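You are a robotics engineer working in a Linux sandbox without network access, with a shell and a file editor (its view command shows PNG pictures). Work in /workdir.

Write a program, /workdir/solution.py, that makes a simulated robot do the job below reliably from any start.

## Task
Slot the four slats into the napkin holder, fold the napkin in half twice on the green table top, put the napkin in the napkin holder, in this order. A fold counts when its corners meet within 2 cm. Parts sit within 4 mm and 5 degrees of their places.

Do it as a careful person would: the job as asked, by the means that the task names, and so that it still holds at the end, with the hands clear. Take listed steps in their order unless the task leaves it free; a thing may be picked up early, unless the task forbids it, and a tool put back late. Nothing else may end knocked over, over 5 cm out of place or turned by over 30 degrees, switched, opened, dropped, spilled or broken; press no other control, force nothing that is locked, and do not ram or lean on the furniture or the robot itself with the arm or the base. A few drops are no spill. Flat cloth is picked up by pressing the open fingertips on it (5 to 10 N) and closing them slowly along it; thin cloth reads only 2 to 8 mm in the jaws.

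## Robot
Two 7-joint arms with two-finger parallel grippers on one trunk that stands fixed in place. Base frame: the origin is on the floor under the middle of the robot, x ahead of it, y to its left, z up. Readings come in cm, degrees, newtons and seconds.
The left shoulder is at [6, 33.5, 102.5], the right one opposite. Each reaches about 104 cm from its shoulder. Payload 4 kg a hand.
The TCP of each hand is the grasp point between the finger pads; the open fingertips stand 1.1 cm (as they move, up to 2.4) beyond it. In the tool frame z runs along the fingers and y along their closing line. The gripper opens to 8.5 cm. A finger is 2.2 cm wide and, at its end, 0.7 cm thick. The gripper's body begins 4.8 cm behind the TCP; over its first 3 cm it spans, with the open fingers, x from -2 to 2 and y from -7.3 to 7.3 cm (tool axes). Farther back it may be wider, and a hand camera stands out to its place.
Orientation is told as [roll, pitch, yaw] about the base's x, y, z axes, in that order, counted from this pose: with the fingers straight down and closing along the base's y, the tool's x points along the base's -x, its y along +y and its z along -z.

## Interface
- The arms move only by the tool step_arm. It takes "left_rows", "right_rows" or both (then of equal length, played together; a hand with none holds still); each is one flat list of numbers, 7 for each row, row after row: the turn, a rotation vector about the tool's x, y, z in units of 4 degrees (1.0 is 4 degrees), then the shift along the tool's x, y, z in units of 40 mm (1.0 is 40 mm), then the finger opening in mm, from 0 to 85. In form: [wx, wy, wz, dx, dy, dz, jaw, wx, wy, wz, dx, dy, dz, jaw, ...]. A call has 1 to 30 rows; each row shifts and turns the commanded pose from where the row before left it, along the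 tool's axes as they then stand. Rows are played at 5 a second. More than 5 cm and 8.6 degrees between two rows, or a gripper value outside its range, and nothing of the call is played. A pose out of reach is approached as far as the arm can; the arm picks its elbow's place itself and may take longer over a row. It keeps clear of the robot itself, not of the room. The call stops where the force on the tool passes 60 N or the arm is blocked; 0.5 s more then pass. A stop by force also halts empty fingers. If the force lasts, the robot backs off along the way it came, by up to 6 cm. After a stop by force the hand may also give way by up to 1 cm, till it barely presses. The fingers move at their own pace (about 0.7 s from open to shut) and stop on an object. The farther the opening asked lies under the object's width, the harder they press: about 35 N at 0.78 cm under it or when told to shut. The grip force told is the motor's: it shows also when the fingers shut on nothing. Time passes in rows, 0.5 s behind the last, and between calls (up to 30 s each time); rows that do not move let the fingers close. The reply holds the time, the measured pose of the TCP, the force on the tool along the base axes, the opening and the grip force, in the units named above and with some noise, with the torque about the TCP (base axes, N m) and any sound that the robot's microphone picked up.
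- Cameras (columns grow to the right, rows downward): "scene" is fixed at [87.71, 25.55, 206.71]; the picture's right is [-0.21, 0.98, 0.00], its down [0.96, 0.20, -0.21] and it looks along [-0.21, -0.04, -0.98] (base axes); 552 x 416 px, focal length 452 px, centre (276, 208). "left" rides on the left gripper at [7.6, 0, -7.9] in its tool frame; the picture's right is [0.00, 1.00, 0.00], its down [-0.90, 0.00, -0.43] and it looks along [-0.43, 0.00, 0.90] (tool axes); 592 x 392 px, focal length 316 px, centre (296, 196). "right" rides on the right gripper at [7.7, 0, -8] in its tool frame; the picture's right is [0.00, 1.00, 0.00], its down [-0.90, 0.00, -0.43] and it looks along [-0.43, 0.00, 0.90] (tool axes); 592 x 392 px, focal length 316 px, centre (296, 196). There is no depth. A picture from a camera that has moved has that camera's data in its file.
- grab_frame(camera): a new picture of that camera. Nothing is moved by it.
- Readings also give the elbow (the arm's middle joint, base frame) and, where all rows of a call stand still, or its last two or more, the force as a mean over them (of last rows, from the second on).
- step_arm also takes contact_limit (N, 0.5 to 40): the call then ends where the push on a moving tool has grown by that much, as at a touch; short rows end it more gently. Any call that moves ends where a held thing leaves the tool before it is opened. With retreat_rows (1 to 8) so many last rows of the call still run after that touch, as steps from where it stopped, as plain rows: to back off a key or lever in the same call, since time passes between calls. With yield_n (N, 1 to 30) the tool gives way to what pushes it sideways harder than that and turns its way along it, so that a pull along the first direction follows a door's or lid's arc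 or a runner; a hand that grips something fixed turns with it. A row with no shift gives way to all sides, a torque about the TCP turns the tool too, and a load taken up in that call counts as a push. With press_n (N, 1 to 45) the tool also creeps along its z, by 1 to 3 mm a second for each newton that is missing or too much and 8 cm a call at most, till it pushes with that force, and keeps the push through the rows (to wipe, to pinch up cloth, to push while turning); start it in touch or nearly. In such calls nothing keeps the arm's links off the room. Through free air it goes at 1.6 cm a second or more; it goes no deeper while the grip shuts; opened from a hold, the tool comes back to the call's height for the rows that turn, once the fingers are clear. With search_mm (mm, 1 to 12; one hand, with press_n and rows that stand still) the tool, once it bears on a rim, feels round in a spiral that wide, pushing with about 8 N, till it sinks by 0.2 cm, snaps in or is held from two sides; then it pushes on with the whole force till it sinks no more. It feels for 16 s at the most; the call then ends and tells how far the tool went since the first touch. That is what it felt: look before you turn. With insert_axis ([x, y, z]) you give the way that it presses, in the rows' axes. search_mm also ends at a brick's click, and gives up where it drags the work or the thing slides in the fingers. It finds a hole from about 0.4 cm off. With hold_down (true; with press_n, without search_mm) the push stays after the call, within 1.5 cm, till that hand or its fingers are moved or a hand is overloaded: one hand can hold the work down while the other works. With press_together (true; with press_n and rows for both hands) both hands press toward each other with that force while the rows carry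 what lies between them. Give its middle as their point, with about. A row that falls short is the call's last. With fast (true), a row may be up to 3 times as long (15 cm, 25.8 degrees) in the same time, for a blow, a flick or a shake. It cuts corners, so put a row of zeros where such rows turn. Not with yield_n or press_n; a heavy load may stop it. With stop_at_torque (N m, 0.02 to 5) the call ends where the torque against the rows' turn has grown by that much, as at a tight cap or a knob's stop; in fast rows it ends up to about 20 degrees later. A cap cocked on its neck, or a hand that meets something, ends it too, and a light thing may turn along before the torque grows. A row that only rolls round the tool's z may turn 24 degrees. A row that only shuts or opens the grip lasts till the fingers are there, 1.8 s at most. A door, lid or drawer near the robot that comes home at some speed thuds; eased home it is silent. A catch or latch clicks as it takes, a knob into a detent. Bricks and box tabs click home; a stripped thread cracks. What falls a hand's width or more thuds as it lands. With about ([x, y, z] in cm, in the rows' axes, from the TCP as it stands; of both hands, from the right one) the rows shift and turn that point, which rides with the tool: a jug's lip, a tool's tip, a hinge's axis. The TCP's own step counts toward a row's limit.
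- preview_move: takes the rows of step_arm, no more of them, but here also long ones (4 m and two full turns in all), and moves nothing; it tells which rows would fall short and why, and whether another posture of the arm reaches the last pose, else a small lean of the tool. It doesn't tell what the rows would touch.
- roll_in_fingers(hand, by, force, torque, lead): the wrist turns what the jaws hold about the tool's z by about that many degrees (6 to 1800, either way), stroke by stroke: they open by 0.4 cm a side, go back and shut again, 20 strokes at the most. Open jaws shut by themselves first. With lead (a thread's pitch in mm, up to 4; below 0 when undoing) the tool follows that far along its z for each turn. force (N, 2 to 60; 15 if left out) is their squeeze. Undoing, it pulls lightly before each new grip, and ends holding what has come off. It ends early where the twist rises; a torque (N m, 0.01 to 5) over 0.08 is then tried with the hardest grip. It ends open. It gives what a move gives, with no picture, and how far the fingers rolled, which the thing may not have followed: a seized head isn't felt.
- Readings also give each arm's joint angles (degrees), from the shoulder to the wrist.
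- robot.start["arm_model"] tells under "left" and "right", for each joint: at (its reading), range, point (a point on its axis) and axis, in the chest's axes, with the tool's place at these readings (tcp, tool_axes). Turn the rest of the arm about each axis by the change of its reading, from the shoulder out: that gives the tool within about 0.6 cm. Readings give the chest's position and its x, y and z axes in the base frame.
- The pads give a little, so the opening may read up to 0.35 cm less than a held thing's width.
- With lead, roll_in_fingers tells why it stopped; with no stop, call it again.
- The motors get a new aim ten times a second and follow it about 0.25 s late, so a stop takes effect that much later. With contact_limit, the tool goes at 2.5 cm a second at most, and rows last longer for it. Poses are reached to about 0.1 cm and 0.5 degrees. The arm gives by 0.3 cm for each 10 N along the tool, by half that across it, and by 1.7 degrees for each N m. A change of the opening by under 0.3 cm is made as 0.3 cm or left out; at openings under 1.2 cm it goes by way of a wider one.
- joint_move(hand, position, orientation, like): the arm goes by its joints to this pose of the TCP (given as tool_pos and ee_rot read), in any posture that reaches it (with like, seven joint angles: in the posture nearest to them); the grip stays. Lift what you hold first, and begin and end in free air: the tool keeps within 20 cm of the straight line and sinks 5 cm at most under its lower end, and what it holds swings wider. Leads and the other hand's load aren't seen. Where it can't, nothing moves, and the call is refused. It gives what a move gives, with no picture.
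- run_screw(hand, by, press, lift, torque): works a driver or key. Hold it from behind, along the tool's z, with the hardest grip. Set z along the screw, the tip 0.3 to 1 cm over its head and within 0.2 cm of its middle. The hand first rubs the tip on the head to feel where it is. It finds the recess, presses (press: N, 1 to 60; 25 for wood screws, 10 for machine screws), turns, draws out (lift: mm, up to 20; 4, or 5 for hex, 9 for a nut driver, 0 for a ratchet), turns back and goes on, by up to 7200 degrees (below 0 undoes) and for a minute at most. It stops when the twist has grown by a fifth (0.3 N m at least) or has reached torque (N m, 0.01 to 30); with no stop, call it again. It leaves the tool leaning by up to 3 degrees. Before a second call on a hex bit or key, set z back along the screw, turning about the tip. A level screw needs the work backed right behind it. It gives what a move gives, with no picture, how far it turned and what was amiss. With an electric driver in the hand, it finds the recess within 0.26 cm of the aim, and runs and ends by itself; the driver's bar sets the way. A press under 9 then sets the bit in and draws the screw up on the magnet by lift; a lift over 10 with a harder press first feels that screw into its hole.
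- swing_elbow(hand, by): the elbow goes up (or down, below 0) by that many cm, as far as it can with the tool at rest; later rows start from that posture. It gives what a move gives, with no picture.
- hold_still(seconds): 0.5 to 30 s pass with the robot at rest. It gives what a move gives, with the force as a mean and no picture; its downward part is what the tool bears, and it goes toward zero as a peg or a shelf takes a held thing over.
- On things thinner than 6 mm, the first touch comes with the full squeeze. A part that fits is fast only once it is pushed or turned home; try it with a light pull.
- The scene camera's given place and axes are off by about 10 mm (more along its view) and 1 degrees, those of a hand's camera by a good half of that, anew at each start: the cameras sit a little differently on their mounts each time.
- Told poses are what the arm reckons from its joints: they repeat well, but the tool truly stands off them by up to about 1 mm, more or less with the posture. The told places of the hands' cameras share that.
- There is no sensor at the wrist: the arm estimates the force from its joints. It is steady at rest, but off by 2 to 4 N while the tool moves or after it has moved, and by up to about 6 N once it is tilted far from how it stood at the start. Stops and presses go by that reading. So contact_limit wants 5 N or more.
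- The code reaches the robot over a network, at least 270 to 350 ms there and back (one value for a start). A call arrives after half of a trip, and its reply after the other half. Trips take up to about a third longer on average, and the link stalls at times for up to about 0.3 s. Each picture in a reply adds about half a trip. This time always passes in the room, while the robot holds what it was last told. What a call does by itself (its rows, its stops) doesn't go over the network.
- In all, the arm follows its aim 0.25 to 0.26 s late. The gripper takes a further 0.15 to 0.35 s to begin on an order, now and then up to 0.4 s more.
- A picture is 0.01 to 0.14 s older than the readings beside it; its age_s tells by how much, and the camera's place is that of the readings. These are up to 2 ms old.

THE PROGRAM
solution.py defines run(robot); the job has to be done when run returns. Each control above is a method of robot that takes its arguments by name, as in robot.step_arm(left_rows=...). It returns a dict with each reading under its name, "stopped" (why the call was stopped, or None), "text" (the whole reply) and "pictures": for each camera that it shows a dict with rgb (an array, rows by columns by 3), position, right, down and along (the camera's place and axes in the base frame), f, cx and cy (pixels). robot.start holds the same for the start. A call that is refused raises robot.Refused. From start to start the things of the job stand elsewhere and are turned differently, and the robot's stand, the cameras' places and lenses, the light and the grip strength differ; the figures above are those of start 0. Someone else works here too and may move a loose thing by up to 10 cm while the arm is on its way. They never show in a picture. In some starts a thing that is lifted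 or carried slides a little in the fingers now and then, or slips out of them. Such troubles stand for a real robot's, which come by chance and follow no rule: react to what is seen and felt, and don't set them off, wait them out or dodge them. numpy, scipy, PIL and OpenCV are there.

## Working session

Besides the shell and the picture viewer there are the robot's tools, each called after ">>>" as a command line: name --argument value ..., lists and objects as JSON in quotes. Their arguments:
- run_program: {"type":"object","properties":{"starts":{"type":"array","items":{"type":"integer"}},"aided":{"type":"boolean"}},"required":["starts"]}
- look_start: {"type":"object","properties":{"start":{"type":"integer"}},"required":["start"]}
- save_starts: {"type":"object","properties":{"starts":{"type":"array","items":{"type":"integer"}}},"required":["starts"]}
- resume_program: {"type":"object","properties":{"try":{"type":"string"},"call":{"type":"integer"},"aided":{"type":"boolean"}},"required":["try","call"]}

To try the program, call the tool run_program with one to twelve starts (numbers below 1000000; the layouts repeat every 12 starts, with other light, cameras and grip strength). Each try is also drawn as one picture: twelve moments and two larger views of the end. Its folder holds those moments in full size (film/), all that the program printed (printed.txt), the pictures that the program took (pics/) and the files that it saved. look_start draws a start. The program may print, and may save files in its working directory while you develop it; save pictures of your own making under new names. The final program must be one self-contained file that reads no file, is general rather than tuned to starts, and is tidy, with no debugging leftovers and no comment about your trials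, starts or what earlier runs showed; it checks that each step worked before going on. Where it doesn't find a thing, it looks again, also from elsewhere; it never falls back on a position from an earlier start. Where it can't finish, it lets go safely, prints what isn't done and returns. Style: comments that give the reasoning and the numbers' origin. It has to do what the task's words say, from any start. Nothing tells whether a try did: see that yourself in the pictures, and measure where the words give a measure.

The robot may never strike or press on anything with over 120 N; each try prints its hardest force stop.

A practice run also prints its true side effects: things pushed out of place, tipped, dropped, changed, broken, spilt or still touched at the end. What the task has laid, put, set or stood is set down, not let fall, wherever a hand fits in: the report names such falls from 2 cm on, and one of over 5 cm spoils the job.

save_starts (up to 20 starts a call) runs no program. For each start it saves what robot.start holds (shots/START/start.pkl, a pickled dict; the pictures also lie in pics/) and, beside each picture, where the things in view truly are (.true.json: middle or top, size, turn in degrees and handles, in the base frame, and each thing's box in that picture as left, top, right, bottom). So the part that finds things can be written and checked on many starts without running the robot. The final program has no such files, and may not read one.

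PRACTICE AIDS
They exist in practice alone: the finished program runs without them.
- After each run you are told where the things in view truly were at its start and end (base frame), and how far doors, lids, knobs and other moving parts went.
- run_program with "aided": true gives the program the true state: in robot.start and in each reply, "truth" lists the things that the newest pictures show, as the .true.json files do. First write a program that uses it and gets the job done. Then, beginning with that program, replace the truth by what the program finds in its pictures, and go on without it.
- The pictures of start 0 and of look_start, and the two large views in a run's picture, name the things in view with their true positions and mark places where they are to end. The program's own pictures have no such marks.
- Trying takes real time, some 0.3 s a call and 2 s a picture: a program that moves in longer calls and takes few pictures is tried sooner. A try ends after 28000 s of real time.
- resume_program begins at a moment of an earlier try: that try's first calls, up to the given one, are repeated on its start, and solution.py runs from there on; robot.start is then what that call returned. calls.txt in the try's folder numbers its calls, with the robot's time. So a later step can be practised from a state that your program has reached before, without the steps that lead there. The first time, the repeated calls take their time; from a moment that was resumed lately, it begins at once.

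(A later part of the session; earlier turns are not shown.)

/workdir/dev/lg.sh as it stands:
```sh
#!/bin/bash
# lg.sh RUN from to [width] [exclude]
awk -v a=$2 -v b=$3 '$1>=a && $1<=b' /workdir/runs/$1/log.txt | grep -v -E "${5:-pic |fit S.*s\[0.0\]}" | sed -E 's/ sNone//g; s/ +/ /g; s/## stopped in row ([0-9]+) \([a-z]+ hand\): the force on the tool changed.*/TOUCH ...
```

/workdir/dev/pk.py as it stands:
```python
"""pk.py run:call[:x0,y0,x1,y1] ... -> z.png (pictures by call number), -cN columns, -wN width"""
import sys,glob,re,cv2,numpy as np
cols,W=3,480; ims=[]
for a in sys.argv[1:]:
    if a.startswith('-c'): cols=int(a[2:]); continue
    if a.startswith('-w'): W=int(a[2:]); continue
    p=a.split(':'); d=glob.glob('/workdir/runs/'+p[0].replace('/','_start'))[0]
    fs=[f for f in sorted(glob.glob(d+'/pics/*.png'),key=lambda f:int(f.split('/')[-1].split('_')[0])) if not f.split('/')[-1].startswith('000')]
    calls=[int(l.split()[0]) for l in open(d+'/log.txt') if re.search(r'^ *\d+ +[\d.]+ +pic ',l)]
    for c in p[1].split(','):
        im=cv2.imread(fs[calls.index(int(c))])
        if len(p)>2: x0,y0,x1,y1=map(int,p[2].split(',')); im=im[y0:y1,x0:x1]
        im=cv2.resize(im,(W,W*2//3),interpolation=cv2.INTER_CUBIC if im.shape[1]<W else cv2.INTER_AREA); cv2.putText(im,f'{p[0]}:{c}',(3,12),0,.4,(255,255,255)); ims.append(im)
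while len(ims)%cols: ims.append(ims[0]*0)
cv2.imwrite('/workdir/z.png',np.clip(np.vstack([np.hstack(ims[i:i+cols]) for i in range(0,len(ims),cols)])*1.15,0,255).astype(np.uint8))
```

```bash
cd /workdir; dev/lg.sh 040_start56 141 182 250 'fit S.*s\[0.0\]|mv |pic (left|right)' | head -40; echo; dev/lg.sh 040_start57 279 330 250 'fit S.*s\[0.0\]|mv |pic (left|right)' | head -50
```

```text
 141 320.1 > seat right G[0.18, -0.0, 1.99][0.0, 29.9, 0.0] 2 1
 141 320.1 > carry right G[0.18, -0.0, 1.99][0.0, 29.9, 0.0] S[56.18, -6.24, 85.98] y-88.8 p0.0 r0.0
 141 320.1 DROP 28 29
 143 328.8 !! Mishap the slat slipped out [seat:1104, _dcarry:1798, carry:1095, check_held:1080]
 143 328.8 > let_go
 144 332.4 > inspect_holder None
 147 337.6 fit H[66.64, -6.04, 74.98] y1.22 s[0.77] d [0.01, -0.02, 0.0]
 147 337.6 fit S[66.4, 4.42, 76.98] y-178.8 p0.0 r0.0 s[0.88] d [0.01, -0.01, 0.0]
 147 337.6 fit S[56.19, -6.25, 76.98] y-88.8 p0.0 r0.0 s[0.89] d [-0.01, -0.0, -0.0]
 147 337.6 fit H[66.66, -6.04, 74.98] y1.23 s[0.86] d [0.02, 0.0, 0.0]
 147 337.6 < inspect_holder view
 148 337.6 pic scene na[66.5,-6.0,76.1]-89.0/0 si[64.4,52.5,77.7]-106.0/26 si[67.4,55.3,76.6]-113.0/5 si[66.3,4.4,77.0]-179.0/0 si[56.1,-6.2,77.0]-89.0/180 N[[57.2,40.8,74.1],[58.5,8.6,74.1],[90.8,9.2,74.1],[89.5,41.5,74.1]] top74.1 sl[68.9,54.7,74.9
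 148 337.6 > loose_spots [view, view]
 148 337.6 < loose_spots [[65.1, 54.06, 75.98]]
 159 364.3 > find_slats [view, view, view] [65.1, 54.06, 75.98] 73.98 [S[66.44, 4.41, 76.98] y-178.8 p0.0 r0.0, S[56.21, -6.26, 76.98] y-88.8 p0.0 r0.0]
 159 364.3 < find_slats [S[64.31, 52.55, 77.66] y-105.7 p2.7 r156.8 s[0.72, 0.76, 0.79], S[67.44, 55.28, 76.51] y-112.5 p0.6 r0.0 s[0.29, 0.51, 0.65]] cpu1.9
 159 364.3 > handle [S[64.31, 52.55, 77.66] y-105.7 p2.7 r156.8 s[0.72, 0.76, 0.79], S[67.44, 55.28, 76.51] y-112.5 p0.6 r0.0 s[0.29, 0.51, 0.65]] [H[66.66, -6.04, 74.98] y1.23 s[0.86], Thing]
 160 364.3 pic scene na[66.5,-6.0,76.1]-89.0/0 si[64.4,52.5,77.7]-106.0/26 si[67.4,55.3,76.6]-113.0/5 si[66.3,4.4,77.0]-179.0/0 si[56.1,-6.2,77.0]-89.0/180 N[[57.2,40.8,74.1],[58.5,8.6,74.1],[90.8,9.2,74.1],[89.5,41.5,74.1]] top74.1 sl[68.9,54.7,74.9
 160 364.3 > shift S[64.31, 52.55, 77.66] y-105.7 p2.7 r-23.2 [H[66.66, -6.04, 74.98] y1.23 s[0.86], Thing, S[67.44, 55.28, 76.51] y-112.5 p0.6 r0.0]
 164 378.9 > inspect_holder None
 168 386.9 fit H[66.67, -6.01, 74.98] y1.25 s[0.91] d [0.01, 0.02, 0.0]
 168 386.9 fit S[66.43, 4.45, 76.98] y-178.8 p0.0 r0.0 s[0.88] d [0.02, -0.01, 0.0]
 168 386.9 fit S[56.21, -6.23, 76.98] y-88.8 p0.0 r0.0 s[0.88] d [-0.02, -0.01, 0.0]
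 168 386.9 fit H[66.67, -6.01, 74.98] y1.25 s[0.9] d [-0.0, 0.0, 0.0]
 168 386.9 < inspect_holder view
 169 386.9 pic scene na[66.5,-6.0,76.1]-89.0/0 si[63.9,52.6,76.6]-113.0/66 si[67.5,55.3,76.6]-113.0/10 si[66.3,4.4,77.0]-179.0/0 si[56.1,-6.2,77.0]-89.0/180 N[[57.2,40.8,74.1],[58.5,8.6,74.1],[90.8,9.2,74.1],[89.5,41.5,74.1]] top74.1 sl[68.9,54.7,74.
 169 386.9 > loose_spots [view, view]
 169 386.9 < loose_spots [[64.85, 54.01, 75.98]]
 180 413.6 > find_slats [view, view, view] [64.85, 54.01, 75.98] 73.98 [S[66.44, 4.43, 76.98] y-178.8 p0.0 r0.0, S[56.22, -6.24, 76.98] y-88.8 p0.0 r0.0]
 180 413.6 < find_slats [S[63.74, 52.63, 76.56] y-112.7 p0.6 r118.8 s[0.62, 0.65, 0.65], S[67.64, 55.23, 76.46] y-112.3 p-0.5 r0.0 s[0.08, 0.5, 0.5]] cpu3.7
 180 413.6 > handle [S[63.74, 52.63, 76.56] y-112.7 p0.6 r118.8 s[0.62, 0.65, 0.65], S[67.64, 55.23, 76.46] y-112.3 p-0.5 r0.0 s[0.08, 0.5, 0.5]] [H[66.67, -6.01, 74.98] y1.25 s[0.9], Thing]
 181 413.6 pic scene na[66.5,-6.0,76.1]-89.0/0 si[63.9,52.6,76.6]-113.0/66 si[67.5,55.3,76.6]-113.0/10 si[66.3,4.4,77.0]-179.0/0 si[56.1,-6.2,77.0]-89.0/180 N[[57.2,40.8,74.1],[58.5,8.6,74.1],[90.8,9.2,74.1],[89.5,41.5,74.1]] top74.1 sl[68.9,54.7,74.
 181 413.6 > shift S[63.74, 52.63, 76.56] y-112.7 p0.6 r-61.2 [H[66.67, -6.01, 74.98] y1.25 s[0.9], Thing, S[67.64, 55.23, 76.46] y-112.3 p-0.5 r0.0]

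 279 630.1 pic scene na[72.0,-11.6,76.1]-163.0/0 si[69.0,-1.7,77.0]-163.0/0 si[64.1,38.3,74.5]-64.0/90 si[75.2,-21.5,77.0]-163.0/180 si[62.1,-14.7,77.0]107.0/0 N[[56.2,43.9,74.1],[53.8,11.6,74.1],[85.9,9.1,74.1],[87.6,41.3,74.1]] top74.2 sl[61.0,58.7
 279 630.1 > turn_up left G[5.5, 2.01, 0.0][0.0, 0.0, -90.0] S[64.07, 38.24, 74.46] y116.5 p0.6 r90.0 5.60 [S[90.2, 0.27, 75.96] y130.0 p0.0 r0.0, S[90.2, 0.27, 75.96] y-50.0 p-0.0 r-0.0, S[92.67, -4.74, 75.96] y130.0 p0.0 r0.0, S[92.67, -4.74, 75.96
 279 630.1 > take left G[5.5, 2.01, 0.0][0.0, 0.0, -90.0] S[64.07, 38.24, 74.46] y116.5 p0.6 r90.0 5.60
 279 630.1 > close_on left G[5.5, 2.01, 0.0][0.0, 0.0, -90.0] S[64.07, 38.24, 74.46] y116.5 p0.6 r90.0 5.60 [0.40, 0.20, 0.15, 1, 1, 1]
 282 636.8 fit S[64.16, 38.19, 74.45] y116.4 p0.5 r90.0 s[1.0] d [-0.08, -0.01, 0.05]
 285 644.1 < close_on G[5.49, 2.08, 0.0][0.1, 0.1, -90.0]
 286 646.2 < take G[5.49, 2.08, 0.0][0.1, 0.1, -90.0]
 286 646.2 > carry left G[5.49, 2.08, 0.0][0.1, 0.1, -90.0] S[67.28, 12.41, 85.96] y15.0 p0.0 r45.0
 288 656.4 > close_on right G[0.2, 0.0, 2.0][0.0, 30.0, 0.0] S[67.44, 12.5, 85.89] y15.6 p0.1 r44.7 2.60 [0.50, 0.50, 0.10, 1, 0.50, 5]
 291 659.1 fit S[67.46, 12.61, 85.99] y15.2 p-0.3 r44.7 s[0.91] d [0.04, 0.14, -0.01]
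 294 665.7 < close_on G[0.12, 0.0, 2.06][0.0, 30.3, 0.0]
 297 673.6 > set_down right [S[90.2, 0.27, 75.96] y130.0 p0.0 r0.0, S[90.2, 0.27, 75.96] y-50.0 p-0.0 r-0.0, S[92.67, -4.74, 75.96] y130.0 p0.0 r0.0, S[92.67, -4.74, 75.96] y-50.0 p-0.0 r-0.0, S[92.69, -2.24, 75.96] y130.0 p0.0 r0.0, S[92.69, -2.24, 
 297 673.6 > stand right G[0.12, 0.0, 2.06][0.0, 30.3, 0.0] S[72.75, 7.88, 75.96] y10.0 p0.0 r0.0
 297 673.6 > carry right G[0.12, 0.0, 2.06][0.0, 30.3, 0.0] S[72.75, 7.88, 85.96] y10.0 p0.0 r0.0
 303 685.5 > inspect_holder None
 306 689.0 fit H[72.05, -11.54, 74.96] y17.24 s[0.96] d [-0.0, 0.03, 0.0]
 306 689.0 fit S[68.96, -1.56, 76.96] y-162.8 p0.0 r0.0 s[0.9] d [-0.0, 0.0, -0.0]
 306 689.0 fit S[62.07, -14.64, 76.96] y-72.8 p0.0 r0.0 s[0.88] d [0.0, -0.01, 0.0]
 306 689.0 fit S[75.15, -21.51, 76.96] y17.2 p0.0 r0.0 s[0.92] d [-0.0, 0.01, -0.01]
 306 689.0 fit H[72.05, -11.53, 74.96] y17.24 s[0.98] d [-0.0, 0.0, 0.0]
 306 689.0 < inspect_holder view
 307 689.0 pic scene na[72.0,-11.6,76.1]-163.0/0 si[69.0,-1.7,77.0]-163.0/0 si[72.6,7.8,76.0]-170.0/180 si[75.2,-21.5,77.0]-163.0/180 si[62.1,-14.7,77.0]107.0/0 N[[56.0,43.9,74.1],[53.8,11.6,74.1],[86.0,9.2,74.1],[87.6,41.3,74.1]] top74.2 sl[61.0,58.
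 307 689.0 > loose_spots [view, view]
 307 689.0 < loose_spots [[72.86, 8.26, 75.96]]
 309 696.0 @@ swing_elbow {hand:right, by:15} 
 318 716.4 > find_slats [view, view, view] [72.86, 8.26, 75.96] 73.96 [S[68.96, -1.55, 76.96] y-162.8 p0.0 r0.0, S[62.07, -14.63, 76.96] y-72.8 p0.0 r0.0, S[75.15, -21.51, 76.96] y17.2 p0.0 r0.0]
 318 716.4 < find_slats [S[72.58, 7.87, 75.81] y-170.0 p-0.1 r-180.0 s[0.58, 0.62, 1.0]]
 318 716.4 > handle [S[72.58, 7.87, 75.81] y-170.0 p-0.1 r-180.0 s[0.58, 0.62, 1.0]] [H[72.05, -11.53, 74.96] y17.24 s[0.98]]
 318 716.4 > take left G[-2.19, 0.0, 2.32][0.0, 42.0, 0.0] S[72.58, 7.87, 75.81] y10.0 p0.1 r-0.0 2.00
 318 716.4 > close_on left G[-2.19, 0.0, 2.32][0.0, 42.0, 0.0] S[72.58, 7.87, 75.81] y10.0 p0.1 r-0.0 2.00 [0.40, 0.20, 0.15, 1, 1, 1]
 321 721.2 fit S[72.69, 7.93, 75.81] y10.1 p0.1 r0.1 s[1.0] d [0.12, 0.04, 0.01]
 324 728.5 < close_on G[-2.15, -0.0, 2.36][0.0, 42.3, 0.0]
 325 730.7 < take G[-2.15, -0.0, 2.36][0.0, 42.3, 0.0]
 325 730.7 > seat left G[-2.15, -0.0, 2.36][0.0, 42.3, 0.0] 0 -1
 325 730.7 > carry left G[-2.15, -0.0, 2.36][0.0, 42.3, 0.0] S[82.03, -8.44, 85.96] y-72.8 p-0.0 r-0.0
 328 737.7 fit S[82.05, -8.58, 85.97] y-72.8 p-0.0 r-0.2 s[0.76] d [0.19, 0.02, 0.08]
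 328 737.7 fit S[82.14, -8.86, 86.01] y-72.8 p-2.5 r-0.2 s[0.78] d [0.3, 0.0, 0.04]
 328 737.7 fit H[72.05, -11.46, 74.96] y17.24 s[0.3] d [0.02, 0.07, 0.0]
 328 737.7 !! Mishap the holder is no longer where it was [run:887, next_slat:930, handle:1009, seat:1120]
 328 737.7 > let_go
 329 737.7 pic scene na[72.0,-11.6,76.1]-163.0/0 si[69.0,-1.7,77.0]-163.0/0 si[82.1,-8.5,86.4]107.0/180 si[75.2,-21.5,77.0]-163.0/180 si[62.1,-14.7,77.0]107.0/0 N[[56.0,43.9,74.1],[53.8,11.6,74.1],[86.0,9.2,74.1],[87.6,41.3,74.1]] top74.2
 329 737.7 > set_down left [S[90.16, -7.23, 75.96] y110.0 p0.0 r0.0, S[90.16, -7.23, 75.96] y-70.0 p-0.0 r-0.0, S[90.17, -4.73, 75.96] y110.0 p0.0 r0.0, S[90.17, -4.73, 75.96] y-70.0 p-0.0 r-0.0, S[90.19, -2.23, 75.96] y110.0 p0.0 r0.0, S[90.19, -2.2
 329 737.7 > stand left G[-2.15, -0.0, 2.36][0.0, 42.3, 0.0] S[90.2, 0.27, 75.96] y-50.0 p-0.0 r-0.0
 329 737.7 > carry left G[-2.15, -0.0, 2.36][0.0, 42.3, 0.0] S[90.2, 0.27, 85.96] y-50.0 p-0.0 r-0.0
```

```bash
cd /workdir; dev/lg.sh 040_start54 146 319 200 'fit .*|mv |pic (left|right)|inspect_holder|close_on|carry|take' | head -70; grep 'pic scene' runs/040_start54/log.txt | sed -n '9,10p' | cut -c1-500
```

```text
 146 336.3 > let_go
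 151 346.8 pic scene na[70.9,-8.3,76.1]118.0/0 si[80.2,-3.4,77.0]118.0/0 si[67.1,16.3,74.5]2.0/91 si[67.3,37.0,74.5]-95.0/90 si[68.7,56.3,76.6]-70.0/0 N[[53.8,41.8,74.1],[54.0,11.5,74.1],[83.6,8.8,74.
 151 346.8 > loose_spots [view, view]
 151 346.8 < loose_spots [[67.31, 15.1, 76.01], [68.03, 45.26, 76.01]]
 162 373.9 > find_slats [view, view, view] [67.31, 15.1, 76.01] 74.01 [S[80.09, -3.36, 77.01] y118.2 p0.0 r0.0]
 162 373.9 < find_slats [] cpu2.3
 172 398.7 > find_slats [view, view, view] [68.03, 45.26, 76.01] 74.01 [S[80.09, -3.36, 77.01] y118.2 p0.0 r0.0]
 172 398.7 < find_slats [] cpu4.1
 174 406.2 pic scene na[70.9,-8.3,76.1]118.0/0 si[80.2,-3.4,77.0]118.0/0 si[67.1,16.3,74.5]2.0/91 si[67.3,37.0,74.5]-95.0/90 si[68.7,56.3,76.6]-70.0/0 N[[53.8,41.8,74.1],[54.0,11.5,74.1],[83.6,8.8,74.
 174 406.2 > loose_spots [view]
 174 406.2 < loose_spots [[67.28, 15.23, 76.01], [68.03, 45.26, 76.01]]
 184 428.1 > find_slats [view, view, view] [67.28, 15.23, 76.01] 74.01 [S[80.09, -3.36, 77.01] y118.2 p0.0 r0.0]
 184 428.1 < find_slats [] cpu1.4
 194 451.5 > find_slats [view, view, view] [68.03, 45.26, 76.01] 74.01 [S[80.09, -3.36, 77.01] y118.2 p0.0 r0.0]
 194 451.5 < find_slats [S[68.82, 56.36, 76.28] y109.2 p-0.3 r-0.0 s[0.88, 0.59, 0.93], S[67.64, 40.13, 74.64] y-95.2 p0.2 r90.0 s[0.67, 0.35, 0.7]] cpu4.2
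 194 451.5 > handle [S[68.82, 56.36, 76.28] y109.2 p-0.3 r-0.0 s[0.88, 0.59, 0.93], S[67.64, 40.13, 74.64] y-95.2 p0.2 r90.0 s[0.67, 0.35, 0.7]] [H[70.89, -8.3, 75.01] y28.22 s[0.95], Thing]
 201 468.6 > seat left G[0.16, -0.0, 1.96][0.0, 29.8, 0.0] 1 -1
 209 486.6 < handle left
 213 489.8 pic scene na[70.8,-8.3,76.1]119.0/0 si[80.0,-3.3,77.0]119.0/0 si[67.1,16.3,74.5]2.0/91 si[67.3,37.0,74.5]-95.0/90 si[65.8,0.8,77.0]-151.0/0 N[[53.8,41.8,74.1],[54.0,11.5,74.1],[83.6,8.8,74.
 213 489.8 > loose_spots [view, view]
 213 489.8 < loose_spots [[67.28, 15.07, 76.01], [67.16, 36.08, 76.01]]
 223 512.3 > find_slats [view, view, view] [67.28, 15.07, 76.01] 74.01 [S[79.85, -3.32, 77.01] y118.6 p0.0 r0.0, S[65.67, 0.85, 77.01] y-151.4 p0.0 r0.0]
 223 512.3 < find_slats [] cpu3.2
 233 538.9 > find_slats [view, view, view] [67.16, 36.08, 76.01] 74.01 [S[79.85, -3.32, 77.01] y118.6 p0.0 r0.0, S[65.67, 0.85, 77.01] y-151.4 p0.0 r0.0]
 233 538.9 < find_slats [S[67.34, 36.89, 74.44] y-95.1 p-0.5 r90.0 s[0.89, 0.95, 1.0]] cpu1.7
 233 538.9 > handle [S[67.34, 36.89, 74.44] y-95.1 p-0.5 r90.0 s[0.89, 0.95, 1.0]] [H[70.68, -8.32, 75.01] y28.62 s[0.95], Thing]
 234 538.9 pic scene na[70.8,-8.3,76.1]119.0/0 si[80.0,-3.3,77.0]119.0/0 si[67.1,16.3,74.5]2.0/91 si[67.3,37.0,74.5]-95.0/90 si[65.8,0.8,77.0]-151.0/0 N[[53.8,41.8,74.1],[54.0,11.5,74.1],[83.6,8.8,74.
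 234 538.9 > turn_up left G[5.5, 2.01, 0.0][0.0, 0.0, -90.0] S[67.34, 36.89, 74.44] y-95.1 p-0.5 r90.0 5.60 [S[80.5, -24.18, 76.01] y30.0 p0.0 r0.0, S[80.5, -24.18, 76.01] y-150.0 p-0.0 r-0.0, S[90.52
 252 588.5 > seat right G[0.27, 0.0, 2.07][0.0, 29.7, 0.0] 2 1
 260 607.3 < turn_up right
 260 607.3 < handle right
 264 610.7 pic scene na[70.8,-8.3,76.1]119.0/0 si[79.9,-3.3,77.0]119.0/0 si[67.1,16.3,74.5]2.0/91 si[61.6,-13.3,77.0]-61.0/0 si[65.8,0.9,77.0]-151.0/0 N[[53.9,41.8,74.1],[54.0,11.5,74.1],[83.6,8.8,74.
 264 610.7 > loose_spots [view, view]
 264 610.7 < loose_spots [[67.31, 15.15, 76.01]]
 266 617.5 @@ swing_elbow {hand:right, by:15} 
 276 639.4 > find_slats [view, view, view] [67.31, 15.15, 76.01] 74.01 [S[79.9, -3.32, 77.01] y118.6 p0.0 r0.0, S[65.72, 0.85, 77.01] y-151.4 p0.0 r0.0, S[61.54, -13.32, 77.01] y-61.4 p0.0 r0.0]
 276 639.4 < find_slats [] cpu1.2
 278 644.6 pic scene na[70.8,-8.3,76.1]119.0/0 si[79.9,-3.3,77.0]119.0/0 si[67.1,16.3,74.5]2.0/91 si[61.6,-13.3,77.0]-61.0/0 si[65.8,0.9,77.0]-151.0/0 N[[53.9,41.8,74.1],[54.0,11.5,74.1],[83.6,8.8,74.
 278 644.6 > loose_spots [view]
 278 644.6 < loose_spots [[67.28, 15.23, 76.01]]
 288 666.5 > find_slats [view, view, view] [67.28, 15.23, 76.01] 74.01 [S[79.9, -3.32, 77.01] y118.6 p0.0 r0.0, S[65.72, 0.85, 77.01] y-151.4 p0.0 r0.0, S[61.54, -13.32, 77.01] y-61.4 p0.0 r0.0]
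 288 666.5 < find_slats [] cpu1.2
 291 671.6 > loose_spots [view]
 291 671.6 < loose_spots [[67.3, 15.66, 76.01]]
 301 694.4 > find_slats [view, view, view] [67.3, 15.66, 76.01] 74.01 [S[79.9, -3.32, 77.01] y118.6 p0.0 r0.0, S[65.72, 0.85, 77.01] y-151.4 p0.0 r0.0, S[61.54, -13.32, 77.01] y-61.4 p0.0 r0.0]
 301 694.4 < find_slats [] cpu4.1
 304 703.5 > loose_spots [view]
 304 703.5 < loose_spots []
 308 712.0 > loose_spots [view]
 308 712.0 < loose_spots [[67.3, 14.75, 76.01]]
 319 739.4 > find_slats [view, view, view] [67.3, 14.75, 76.01] 74.01 [S[79.9, -3.32, 77.01] y118.6 p0.0 r0.0, S[65.72, 0.85, 77.01] y-151.4 p0.0 r0.0, S[61.54, -13.32, 77.01] y-61.4 p0.0 r0.0]
 319 739.4 < find_slats [] cpu1.1
 319 739.4 !! Mishap a slat is missing [run:1653, str, run:887, next_slat:931]
 319 739.4 > let_go
 174  406.2 pic scene na[70.9,-8.3,76.1]118.0/0 si[80.2,-3.4,77.0]118.0/0 si[67.1,16.3,74.5]2.0/91 si[67.3,37.0,74.5]-95.0/90 si[68.7,56.3,76.6]-70.0/0 N[[53.8,41.8,74.1],[54.0,11.5,74.1],[83.6,8.8,74.1],[86.2,40.6,74.1]] top76.3 sl[63.8,54.6,74.9]-70.0/0
 213  489.8 pic scene na[70.8,-8.3,76.1]119.0/0 si[80.0,-3.3,77.0]119.0/0 si[67.1,16.3,74.5]2.0/91 si[67.3,37.0,74.5]-95.0/90 si[65.8,0.8,77.0]-151.0/0 N[[53.8,41.8,74.1],[54.0,11.5,74.1],[83.6,8.8,74.1],[86.2,40.6,74.1]] top76.3
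```

```bash
cd /workdir; python3 dev/pk.py -c3 -w480 040/54:270,273,276 040/56:153,156,159 040/56:174,177,180 040/57:328,306 040/59:289; dev/lg.sh 040_start59 158 312 230 'fit H|mv |pic |inspect_holder|carry|> take|loose|> find' | grep -v 'fit S.*d \[-\?0.0.\?, -\?0.0.\?, -\?0.0.\?\]' | head -60;  grep 'pic scene' runs/040_start59/log.txt | sed -n '10,22p' | cut -c20-200
```

```text
 158 357.0 < take G[0.21, -0.0, 2.01][0.0, 29.9, 0.0]
 158 357.0 > seat left G[0.21, -0.0, 2.01][0.0, 29.9, 0.0] 3 1
 161 364.3 fit S[68.31, -16.57, 85.72] y-5.7 p-0.1 r0.2 s[0.77] d [0.01, -0.01, 0.12]
 161 364.3 fit S[68.26, -16.55, 86.08] y-5.8 p-2.6 r0.2 s[0.8] d [-0.04, 0.01, 0.36]
 166 375.6 < handle left
 180 399.1 < find_slats [S[60.77, 48.42, 76.03] y92.6 p3.4 r90.0 s[0.57, 0.52, 0.47]] cpu3.9
 180 399.1 > handle [S[60.77, 48.42, 76.03] y92.6 p3.4 r90.0 s[0.57, 0.52, 0.47]] [H[69.52, -6.18, 75.03] y-5.72 s[0.88], Thing]
 181 399.1 > turn_up left G[5.5, 2.01, 0.0][0.0, 0.0, -90.0] S[60.77, 48.42, 76.03] y92.6 p3.4 r90.0 5.60 [S[70.27, -26.94, 76.03] y170.0 p0.0 r0.0, S[70.27, -26.94, 76.03] y-10.0 p-0.0 r-0.0, S[67.77, -26.93, 76.03] y10.0 p0.0 r0
 181 399.1 > close_on left G[5.5, 2.01, 0.0][0.0, 0.0, -90.0] S[60.77, 48.42, 76.03] y92.6 p3.4 r90.0 5.60 [0.40, 0.20, 0.15, 1, 1, 1]
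 184 408.5 fit S[60.81, 48.44, 75.93] y93.0 p3.7 r90.0 s[0.33] d [0.0, -0.11, 0.04]
 184 408.5 !! Mishap the slat is no longer where it was [handle:1018, turn_up:1190, take:1073, close_on:1052]
 184 408.5 > let_go
 201 443.3 < find_slats [S[60.86, 45.44, 76.1] y93.1 p5.0 r58.8 s[0.78, 0.68, 0.67]] cpu2.7
 201 443.3 > handle [S[60.86, 45.44, 76.1] y93.1 p5.0 r58.8 s[0.78, 0.68, 0.67]] [H[69.43, -6.19, 75.03] y-5.72 s[0.94], Thing]
 202 443.3 > shift S[60.86, 45.44, 76.1] y93.1 p5.0 r58.8 [H[69.43, -6.19, 75.03] y-5.72 s[0.94], Thing]
 222 492.3 < find_slats [S[58.92, 45.71, 76.06] y-93.2 p-5.8 r116.6 s[0.79, 0.68, 0.59]] cpu3.0
 222 492.3 > handle [S[58.92, 45.71, 76.06] y-93.2 p-5.8 r116.6 s[0.79, 0.68, 0.59]] [H[69.38, -6.19, 75.03] y-5.74 s[0.91], Thing]
 223 492.3 > shift S[58.92, 45.71, 76.06] y-93.2 p-5.8 r-63.4 [H[69.38, -6.19, 75.03] y-5.74 s[0.91], Thing]
 243 541.2 < find_slats [] cpu2.4
 255 569.1 < find_slats [S[60.13, 45.73, 75.84] y89.8 p4.9 r90.0 s[0.79, 0.68, 0.78]] cpu4.3
 255 569.1 > handle [S[60.13, 45.73, 75.84] y89.8 p4.9 r90.0 s[0.79, 0.68, 0.78]] [H[69.41, -6.15, 75.03] y-5.72 s[0.93], Thing]
 256 569.1 > turn_up left G[5.5, 2.01, 0.0][0.0, 0.0, -90.0] S[60.13, 45.73, 75.84] y89.8 p4.9 r90.0 5.60 [S[70.27, -26.94, 76.03] y170.0 p0.0 r0.0, S[70.27, -26.94, 76.03] y-10.0 p-0.0 r-0.0, S[67.77, -26.93, 76.03] y170.0 p0.0 r
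 256 569.1 > close_on left G[5.5, 2.01, 0.0][0.0, 0.0, -90.0] S[60.13, 45.73, 75.84] y89.8 p4.9 r90.0 5.60 [0.40, 0.20, 0.15, 1, 1, 1]
 259 579.0 fit S[60.11, 45.66, 75.6] y89.7 p5.4 r90.0 s[0.72] d [-0.08, -0.23, -0.02]
 262 590.0 !! Mishap the slat is not in the fingers [handle:1018, turn_up:1190, take:1073, close_on:1060]
 262 590.0 > let_go
 264 591.7 > set_down left [S[87.8, -9.46, 76.03] y90.0 p0.0 r0.0, S[87.8, -9.46, 76.03] y-90.0 p-0.0 r-0.0, S[87.79, -11.96, 76.03] y90.0 p0.0 r0.0, S[87.79, -11.96, 76.03] y-90.0 p-0.0 r-0.0, S[87.79, -14.46, 76.03] y90.0 p0.0 r
 264 591.7 > stand left G[0.21, -0.0, 2.01][0.0, 29.9, 0.0] S[70.34, 18.06, 76.03] y30.0 p0.0 r0.0
 285 639.4 < find_slats [S[71.66, 18.68, 75.96] y-152.8 p-1.0 r0.0 s[0.45, 0.39, 0.47]] cpu2.6
 285 639.4 > handle [S[71.66, 18.68, 75.96] y-152.8 p-1.0 r0.0 s[0.45, 0.39, 0.47]] [H[69.42, -6.19, 75.03] y-5.76 s[0.9]]
 286 646.8 > close_on right G[0.2, 0.0, 2.0][0.0, 30.0, 0.0] S[71.66, 18.68, 75.96] y27.2 p1.0 r-0.0 2.00 [0.40, 0.20, 0.15, 1, 1, 1]
 289 653.1 fit S[71.61, 18.8, 75.96] y26.5 p0.9 r-0.1 s[0.26] d [0.01, 0.13, 0.0]
 289 653.1 !! Mishap the slat is no longer where it was [next_slat:930, handle:1009, take:1073, close_on:1052]
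 289 653.1 > let_go
 306 693.3 < find_slats [S[72.42, 19.15, 76.0] y-153.3 p-0.2 r-0.0 s[0.4, 0.4, 0.39]] cpu2.9
 306 693.3 > handle [S[72.42, 19.15, 76.0] y-153.3 p-0.2 r-0.0 s[0.4, 0.4, 0.39]] [H[69.41, -6.2, 75.03] y-5.72 s[0.94]]
 307 700.4 > close_on right G[0.2, 0.0, 2.0][0.0, 30.0, 0.0] S[72.42, 19.15, 76.0] y26.7 p0.2 r0.0 2.00 [0.40, 0.20, 0.15, 1, 1, 1]
 310 706.8 fit S[72.37, 19.25, 76.0] y26.3 p0.2 r-0.1 s[0.25] d [0.0, 0.11, 0.0]
 310 706.8 !! Mishap the slat is no longer where it was [next_slat:930, handle:1009, take:1073, close_on:1052]
 310 706.8 > let_go
ne na[69.5,-6.2,76.1]-96.0/0 si[60.9,45.5,76.2]-87.0/62 si[62.7,57.9,76.6]-88.0/10 si[59.2,-5.2,77.0]-96.0/0 si[68.5,-16.6,77.0]174.0/0 N[[53.8,41.9,74.1],[53.6,9.5,74.1],[85.9,8.6,
cene na[69.5,-6.2,76.1]-96.0/0 si[60.9,45.5,76.2]-87.0/62 si[62.7,57.9,76.6]-88.0/10 si[59.2,-5.2,77.0]-96.0/0 si[68.5,-16.6,77.0]174.0/0 N[[53.8,41.9,74.1],[53.6,9.5,74.1],[85.9,8.
ne na[69.5,-6.2,76.1]-96.0/0 si[58.9,45.8,76.1]-93.0/68 si[61.8,58.0,76.6]-92.0/10 si[59.2,-5.2,77.0]-96.0/0 si[68.5,-16.6,77.0]174.0/0 N[[51.4,39.9,74.1],[53.8,8.2,74.1],[86.1,9.6,
cene na[69.5,-6.2,76.1]-96.0/0 si[58.9,45.8,76.1]-93.0/68 si[61.8,58.0,76.6]-92.0/10 si[59.2,-5.2,77.0]-96.0/0 si[68.5,-16.6,77.0]174.0/0 N[[51.4,39.9,74.1],[53.8,8.2,74.1],[86.1,9.
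ne na[69.5,-6.2,76.1]-96.0/0 si[60.1,45.7,76.1]-90.0/69 si[62.4,58.1,76.6]-89.0/10 si[59.2,-5.2,77.0]-96.0/0 si[68.5,-16.6,77.0]174.0/0 N[[51.5,39.9,74.1],[53.8,8.1,74.1],[86.1,9.7,
ne na[69.5,-6.2,76.1]-96.0/0 si[60.1,45.7,76.1]-90.0/69 si[62.4,58.1,76.6]-89.0/10 si[59.2,-5.2,77.0]-96.0/0 si[68.5,-16.6,77.0]174.0/0 N[[51.5,39.9,74.1],[53.8,8.1,74.1],[86.1,9.7,
cene na[69.5,-6.2,76.1]-96.0/0 si[60.1,45.7,76.1]-90.0/69 si[62.4,58.1,76.6]-89.0/10 si[59.2,-5.2,77.0]-96.0/0 si[68.5,-16.6,77.0]174.0/0 N[[51.5,39.9,74.1],[53.8,8.1,74.1],[86.1,9.
cene na[69.5,-6.2,76.1]-96.0/0 si[59.7,45.7,84.3]-90.0/7 si[60.7,58.2,83.8]-90.0/0 si[59.2,-5.2,77.0]-96.0/0 si[68.5,-16.6,77.0]174.0/0 N[[51.5,40.0,74.1],[53.8,8.1,74.1],[86.1,9.7,
ne na[69.5,-6.2,76.1]-96.0/0 si[66.6,16.3,76.1]-150.0/0 si[77.7,21.7,76.1]-150.0/0 si[59.2,-5.2,77.0]-96.0/0 si[68.5,-16.6,77.0]174.0/0 N[[51.0,39.9,74.1],[51.9,7.6,74.1],[84.2,7.9,
ne na[69.5,-6.2,76.1]-96.0/0 si[66.6,16.3,76.1]-150.0/0 si[77.7,21.7,76.1]-150.0/0 si[59.2,-5.2,77.0]-96.0/0 si[68.5,-16.6,77.0]174.0/0 N[[51.0,39.9,74.1],[51.9,7.6,74.1],[84.2,7.9,
ne na[69.5,-6.2,76.1]-96.0/0 si[66.6,16.3,76.1]-150.0/0 si[77.7,21.7,76.1]-150.0/0 si[59.2,-5.2,77.0]-96.0/0 si[68.5,-16.6,77.0]174.0/0 N[[51.0,39.9,74.1],[51.9,7.6,74.1],[84.2,7.9,
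ne na[69.5,-6.2,76.1]-96.0/0 si[66.6,16.3,76.1]-150.0/0 si[77.7,21.7,76.1]-150.0/0 si[59.2,-5.2,77.0]-96.0/0 si[68.5,-16.6,77.0]174.0/0 N[[51.0,39.9,74.1],[51.9,7.6,74.1],[84.2,7.9,
ne na[69.5,-6.2,76.1]-96.0/0 si[66.6,16.3,76.1]-150.0/0 si[77.7,21.7,76.1]-150.0/0 si[59.2,-5.2,77.0]-96.0/0 si[68.5,-16.6,77.0]174.0/0 N[[51.0,39.9,74.1],[51.9,7.6,74.1],[84.2,7.9,Traceback (most recent call last):
  File "/workdir/dev/pk.py", line 11, in <module>
    im=cv2.imread(fs[calls.index(int(c))])
                     ~~~~~~~~~~~^^^^^^^^
ValueError: 270 is not in list
```

View /workdir/z.png

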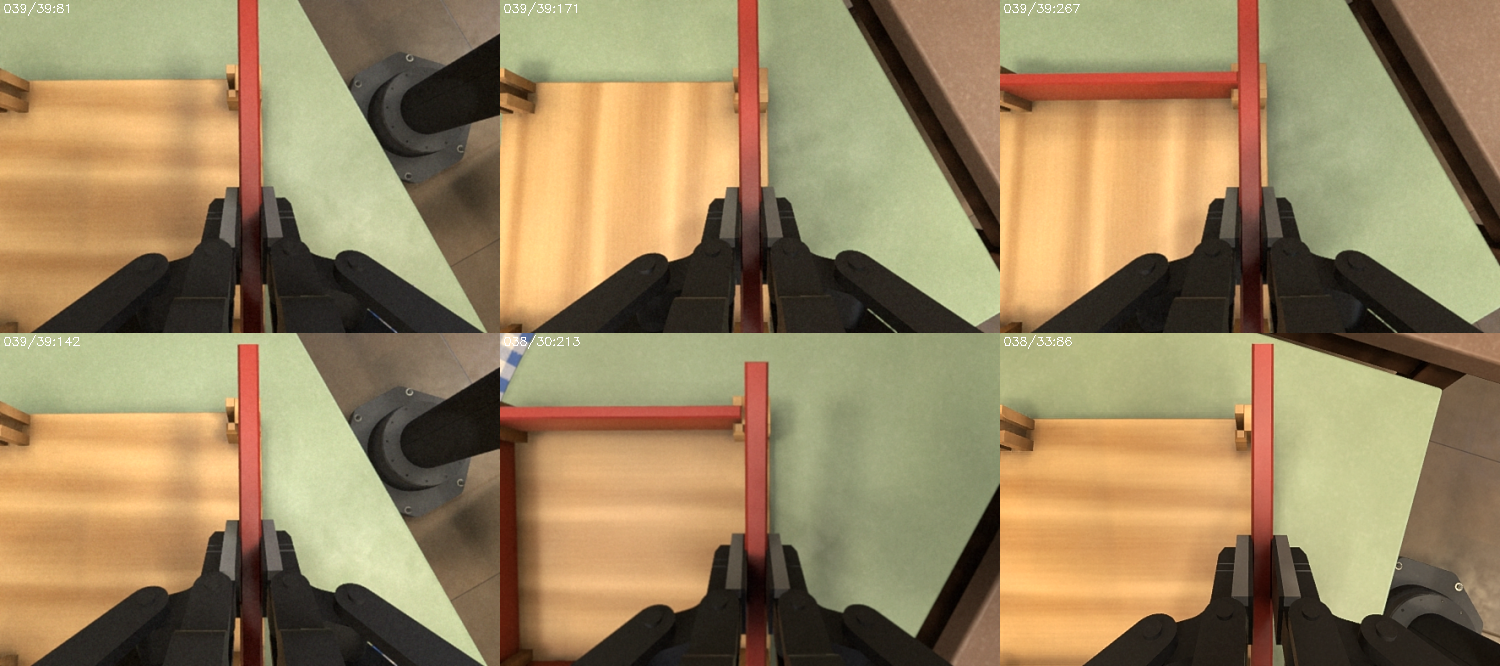

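```bash
cd /workdir; pl(){ awk -v a=$2 -v b=$3 '$1>=a && $1<=b && $3=="pic" {printf "%s%s ", $1, substr($4,1,1)}' runs/$1/log.txt; echo; }; pl 040_start54 264 277; pl 040_start56 148 181; pl 040_start57 303 330; pl 040_start59 168 290; pl 040_start55 140 365
```

```text
264s 269l 273l 276l 
148s 152l 156l 159l 160s 168r 169s 173l 177l 180l 181s 
306r 307s 312l 315l 318l 321l 328l 329s 
169l 170s 173l 177l 180l 181s 184l 189r 190s 194l 198l 201l 202s 210r 211s 215l 219l 222l 223s 231r 232s 236l 240l 243l 245s 248l 252l 255l 256s 259l 264s 274r 275s 279l 282l 285l 289r 
140s 143l 147l 150l 151s 154l 162r 163s 167l 171l 174l 177l 184r 185s 189l 193l 196l 199l 203r 204s 208l 212l 215l 216s 224r 225s 229l 233l 236l 239l 243r 244s 248l 252l 255l 258l 265r 266s 270l 274l 277l 280l 284r 285s 289l 293l 296l 297s 305r 306s 310l 314l 317l 318s 326r 327s 331l 335l 338l 341l 345r 346s 350l 354l 357l 360l 
```

```bash
cd /workdir; python3 dev/pk.py -c3 -w480 040/54:269,273,276 040/56:152,156,159 040/56:173,177,180 040/57:328 040/59:259,289
```

```text
(no output)
```

View /workdir/z.png

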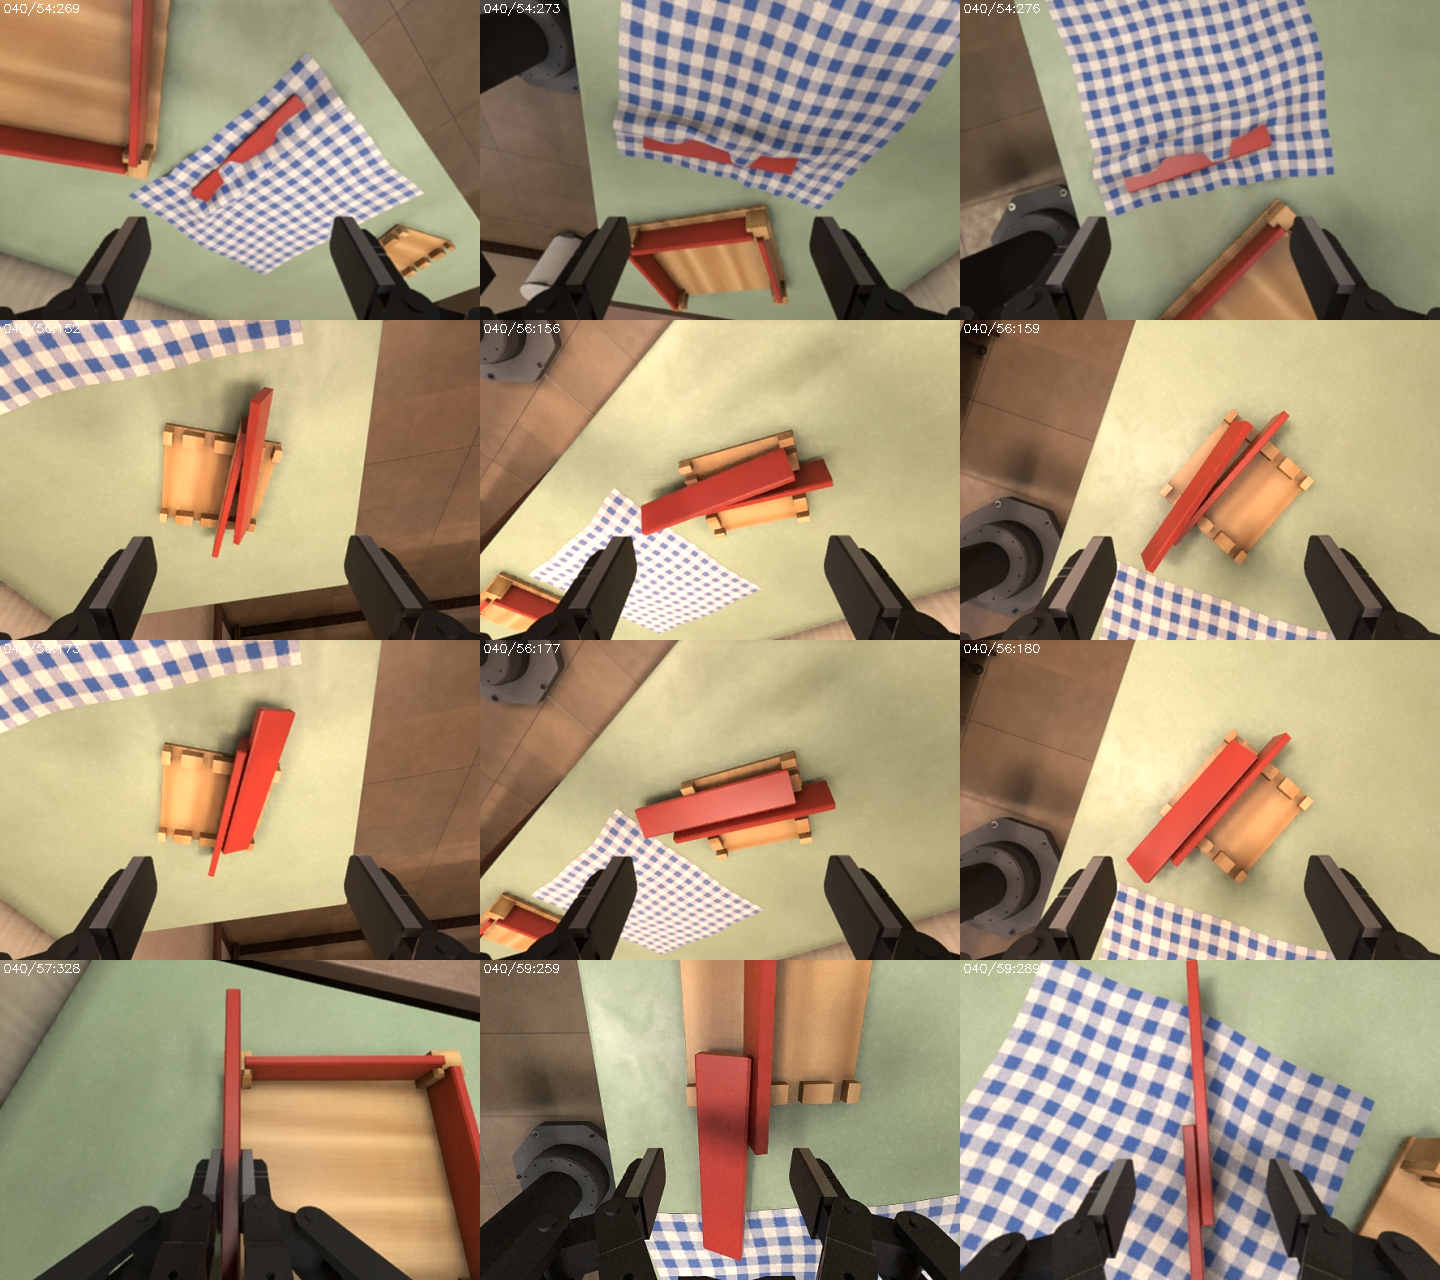

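```bash
cd /workdir; python3 dev/pk.py -c4 -w400 040/55:143,147,150,154,174,177,196,199,236,239,255,258,277,280,338,360; dev/lg.sh 040_start55 148 362 200 'fit H|mv |pic (left|right)|inspect_holder|carry|> take|loose|> find|let_go|> handle' | grep -v 'fit S.*d \[-\?0.0.\?, -\?0.0.\?, -\?0.0.\?\]' | grep -E 'find_slats|!!|shift|close_on' | cut -c1-220; grep 'pic scene' runs/040_start55/log.txt | awk '$1>139 && $1<370' | grep -o 'si.*N\[' | uniq
```

```text
 150 342.6 < find_slats [S[70.58, 53.56, 76.4] y-96.8 p-0.1 r0.0 s[0.47, 0.53, 0.5], S[67.35, 47.61, 77.13] y-98.5 p-9.5 r109.7 s[0.55, 0.42, 0.65]] cpu5.1
 151 342.6 > close_on left G[5.5, 2.01, 0.0][0.0, 0.0, -90.0] S[67.35, 47.61, 77.13] y81.5 p9.5 r70.3 5.60 [0.40, 0.20, 0.15, 1, 1, 1]
 157 360.0 !! Mishap the slat is not in the fingers [handle:1018, turn_up:1190, take:1073, close_on:1060]
 174 394.4 < find_slats [S[67.6, 49.39, 76.09] y-97.2 p-0.1 r90.0 s[0.32, 0.36, 0.38], S[70.54, 53.5, 76.47] y-96.2 p-0.4 r0.0 s[0.04, 0.52, 0.48]] cpu5.5
 174 394.4 > close_on left G[-4.0, 0.0, 2.58][0.0, 52.0, 0.0] S[70.54, 53.5, 76.47] y83.8 p0.4 r-0.0 2.00 [0.40, 0.20, 0.15, 1, 1, 1]
 179 408.7 !! Mishap the fingers met something [next_slat:930, handle:1009, take:1073, close_on:1056]
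 196 444.2 < find_slats [S[67.45, 48.98, 76.26] y-96.5 p4.1 r90.0 s[0.48, 0.47, 0.48], S[70.56, 53.42, 76.39] y-96.4 p-0.9 r-180.0 s[0.49, 0.52, 0.51]] cpu6.3
 196 444.2 > close_on left G[-0.5, 0.0, 3.0][0.0, 30.0, 0.0] S[70.56, 53.42, 76.39] y83.6 p0.9 r-0.0 2.00 [0.40, 0.20, 0.15, 1, 1, 1]
 199 454.2 !! Mishap the slat is no longer where it was [next_slat:930, handle:1009, take:1073, close_on:1052]
 215 490.9 < find_slats [S[70.57, 53.51, 76.46] y-96.7 p-0.2 r-180.0 s[0.47, 0.52, 0.5], S[67.24, 47.79, 76.63] y83.6 p-3.4 r61.8 s[0.63, 0.65, 0.69]] cpu5.4
 216 490.9 > shift S[67.24, 47.79, 76.63] y83.6 p-3.4 r61.8 [H[74.58, -11.6, 75.06] y-15.17 s[0.99], Thing, S[70.57, 53.51, 76.46] y-96.7 p-0.2 r0.0]
 236 544.6 < find_slats [S[70.61, 53.54, 76.37] y-96.6 p-0.3 r0.0 s[0.47, 0.52, 0.49], S[67.39, 47.85, 76.28] y-96.6 p3.0 r90.0 s[0.48, 0.53, 0.55]] cpu4.1
 236 544.6 > close_on left G[-0.5, 0.0, 3.0][0.0, 30.0, 0.0] S[70.61, 53.54, 76.37] y83.4 p0.3 r-0.0 2.00 [0.40, 0.20, 0.15, 1, 1, 1]
 239 553.3 !! Mishap the slat is no longer where it was [next_slat:930, handle:1009, take:1073, close_on:1052]
 255 586.5 < find_slats [S[67.65, 49.35, 76.02] y-96.6 p3.3 r90.0 s[0.31, 0.33, 0.38], S[70.66, 53.58, 76.43] y-96.8 p0.2 r180.0 s[0.2, 0.51, 0.49]] cpu4.2
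 255 586.5 > close_on left G[-4.0, 0.0, 2.53][0.0, 50.0, 0.0] S[70.66, 53.58, 76.43] y83.2 p-0.2 r0.0 2.00 [0.40, 0.20, 0.15, 1, 1, 1]
 260 599.5 !! Mishap the fingers met something [next_slat:930, handle:1009, take:1073, close_on:1056]
 277 636.3 < find_slats [S[67.52, 49.17, 76.28] y-96.0 p5.9 r90.0 s[0.48, 0.48, 0.47], S[70.62, 53.48, 76.39] y-96.6 p-0.3 r-180.0 s[0.51, 0.51, 0.49]] cpu5.1
 277 636.3 > close_on left G[-0.5, 0.0, 3.0][0.0, 30.0, 0.0] S[70.62, 53.48, 76.39] y83.4 p0.3 r-0.0 2.00 [0.40, 0.20, 0.15, 1, 1, 1]
 280 645.0 !! Mishap the slat is no longer where it was [next_slat:930, handle:1009, take:1073, close_on:1052]
 296 679.0 < find_slats [S[70.63, 53.54, 76.43] y-96.7 p-0.1 r-180.0 s[0.48, 0.51, 0.49], S[67.3, 47.83, 76.68] y84.1 p-5.4 r60.4 s[0.62, 0.64, 0.69]] cpu4.9
 297 679.0 > shift S[67.3, 47.83, 76.68] y84.1 p-5.4 r60.4 [H[74.6, -11.6, 75.06] y-15.16 s[0.97], Thing, S[70.63, 53.54, 76.43] y-96.7 p-0.1 r0.0]
 317 730.0 < find_slats [S[70.66, 53.56, 76.4] y-96.6 p-0.3 r-180.0 s[0.46, 0.52, 0.49], S[67.35, 47.83, 76.68] y-96.1 p3.9 r120.9 s[0.61, 0.65, 0.69]] cpu4.1
 318 730.0 > shift S[67.35, 47.83, 76.68] y-96.1 p3.9 r-59.1 [H[74.59, -11.63, 75.06] y-15.16 s[0.96], Thing, S[70.66, 53.56, 76.4] y-96.6 p-0.3 r0.0]
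 338 780.0 < find_slats [S[70.68, 53.59, 76.38] y-96.7 p-0.1 r-180.0 s[0.49, 0.54, 0.49], S[67.46, 47.81, 76.28] y83.1 p-1.2 r90.0 s[0.48, 0.56, 0.57]] cpu3.9
 338 780.0 > close_on left G[-0.85, 0.0, 3.05][0.0, 32.0, 0.0] S[70.68, 53.59, 76.38] y83.3 p0.1 r-0.0 2.00 [0.40, 0.20, 0.15, 1, 1, 1]
 341 787.6 !! Mishap the slat is no longer where it was [next_slat:930, handle:1009, take:1073, close_on:1052]
 357 820.9 < find_slats [S[67.73, 49.41, 76.06] y-96.8 p1.1 r90.0 s[0.38, 0.34, 0.39], S[70.73, 53.62, 76.42] y-96.6 p0.1 r-180.0 s[0.19, 0.5, 0.48]] cpu5.2
 357 820.9 > close_on left G[-4.0, 0.0, 2.58][0.0, 52.0, 0.0] S[70.73, 53.62, 76.42] y83.4 p-0.1 r-0.0 2.00 [0.40, 0.20, 0.15, 1, 1, 1]
 362 834.9 !! Mishap the fingers met something [next_slat:930, handle:1009, take:1073, close_on:1056]
si[77.4,-1.7,77.0]-15.0/0 si[67.3,47.8,76.7]-98.0/66 si[70.3,53.7,76.6]-97.0/10 si[64.6,-9.0,77.0]75.0/0 N[
si[77.4,-1.7,77.0]-15.0/0 si[67.3,47.8,76.6]-97.0/66 si[70.3,53.6,76.6]-97.0/10 si[64.6,-9.0,77.0]75.0/0 N[
si[77.4,-1.7,77.0]-15.0/0 si[67.3,47.9,76.7]-96.0/67 si[70.3,53.6,76.6]-97.0/10 si[64.6,-9.0,77.0]75.0/0 N[
si[77.4,-1.7,77.0]-15.0/0 si[67.3,47.9,76.7]-96.0/66 si[70.4,53.7,76.6]-97.0/10 si[64.6,-9.0,77.0]75.0/0 N[
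si[77.4,-1.7,77.0]-15.0/0 si[67.3,47.9,76.7]-96.0/67 si[70.4,53.7,76.6]-97.0/10 si[64.6,-9.0,77.0]75.0/0 N[
si[77.4,-1.7,77.0]-15.0/0 si[67.4,47.9,76.7]-96.0/66 si[70.4,53.7,76.6]-97.0/10 si[64.6,-9.0,77.0]75.0/0 N[
si[77.4,-1.7,77.0]-15.0/0 si[67.4,47.9,76.6]-97.0/66 si[70.4,53.7,76.6]-97.0/10 si[64.6,-9.0,77.0]75.0/0 N[
si[77.4,-1.7,77.0]-15.0/0 si[67.4,47.9,76.7]-96.0/67 si[70.4,53.7,76.6]-97.0/10 si[64.6,-9.0,77.0]75.0/0 N[
```

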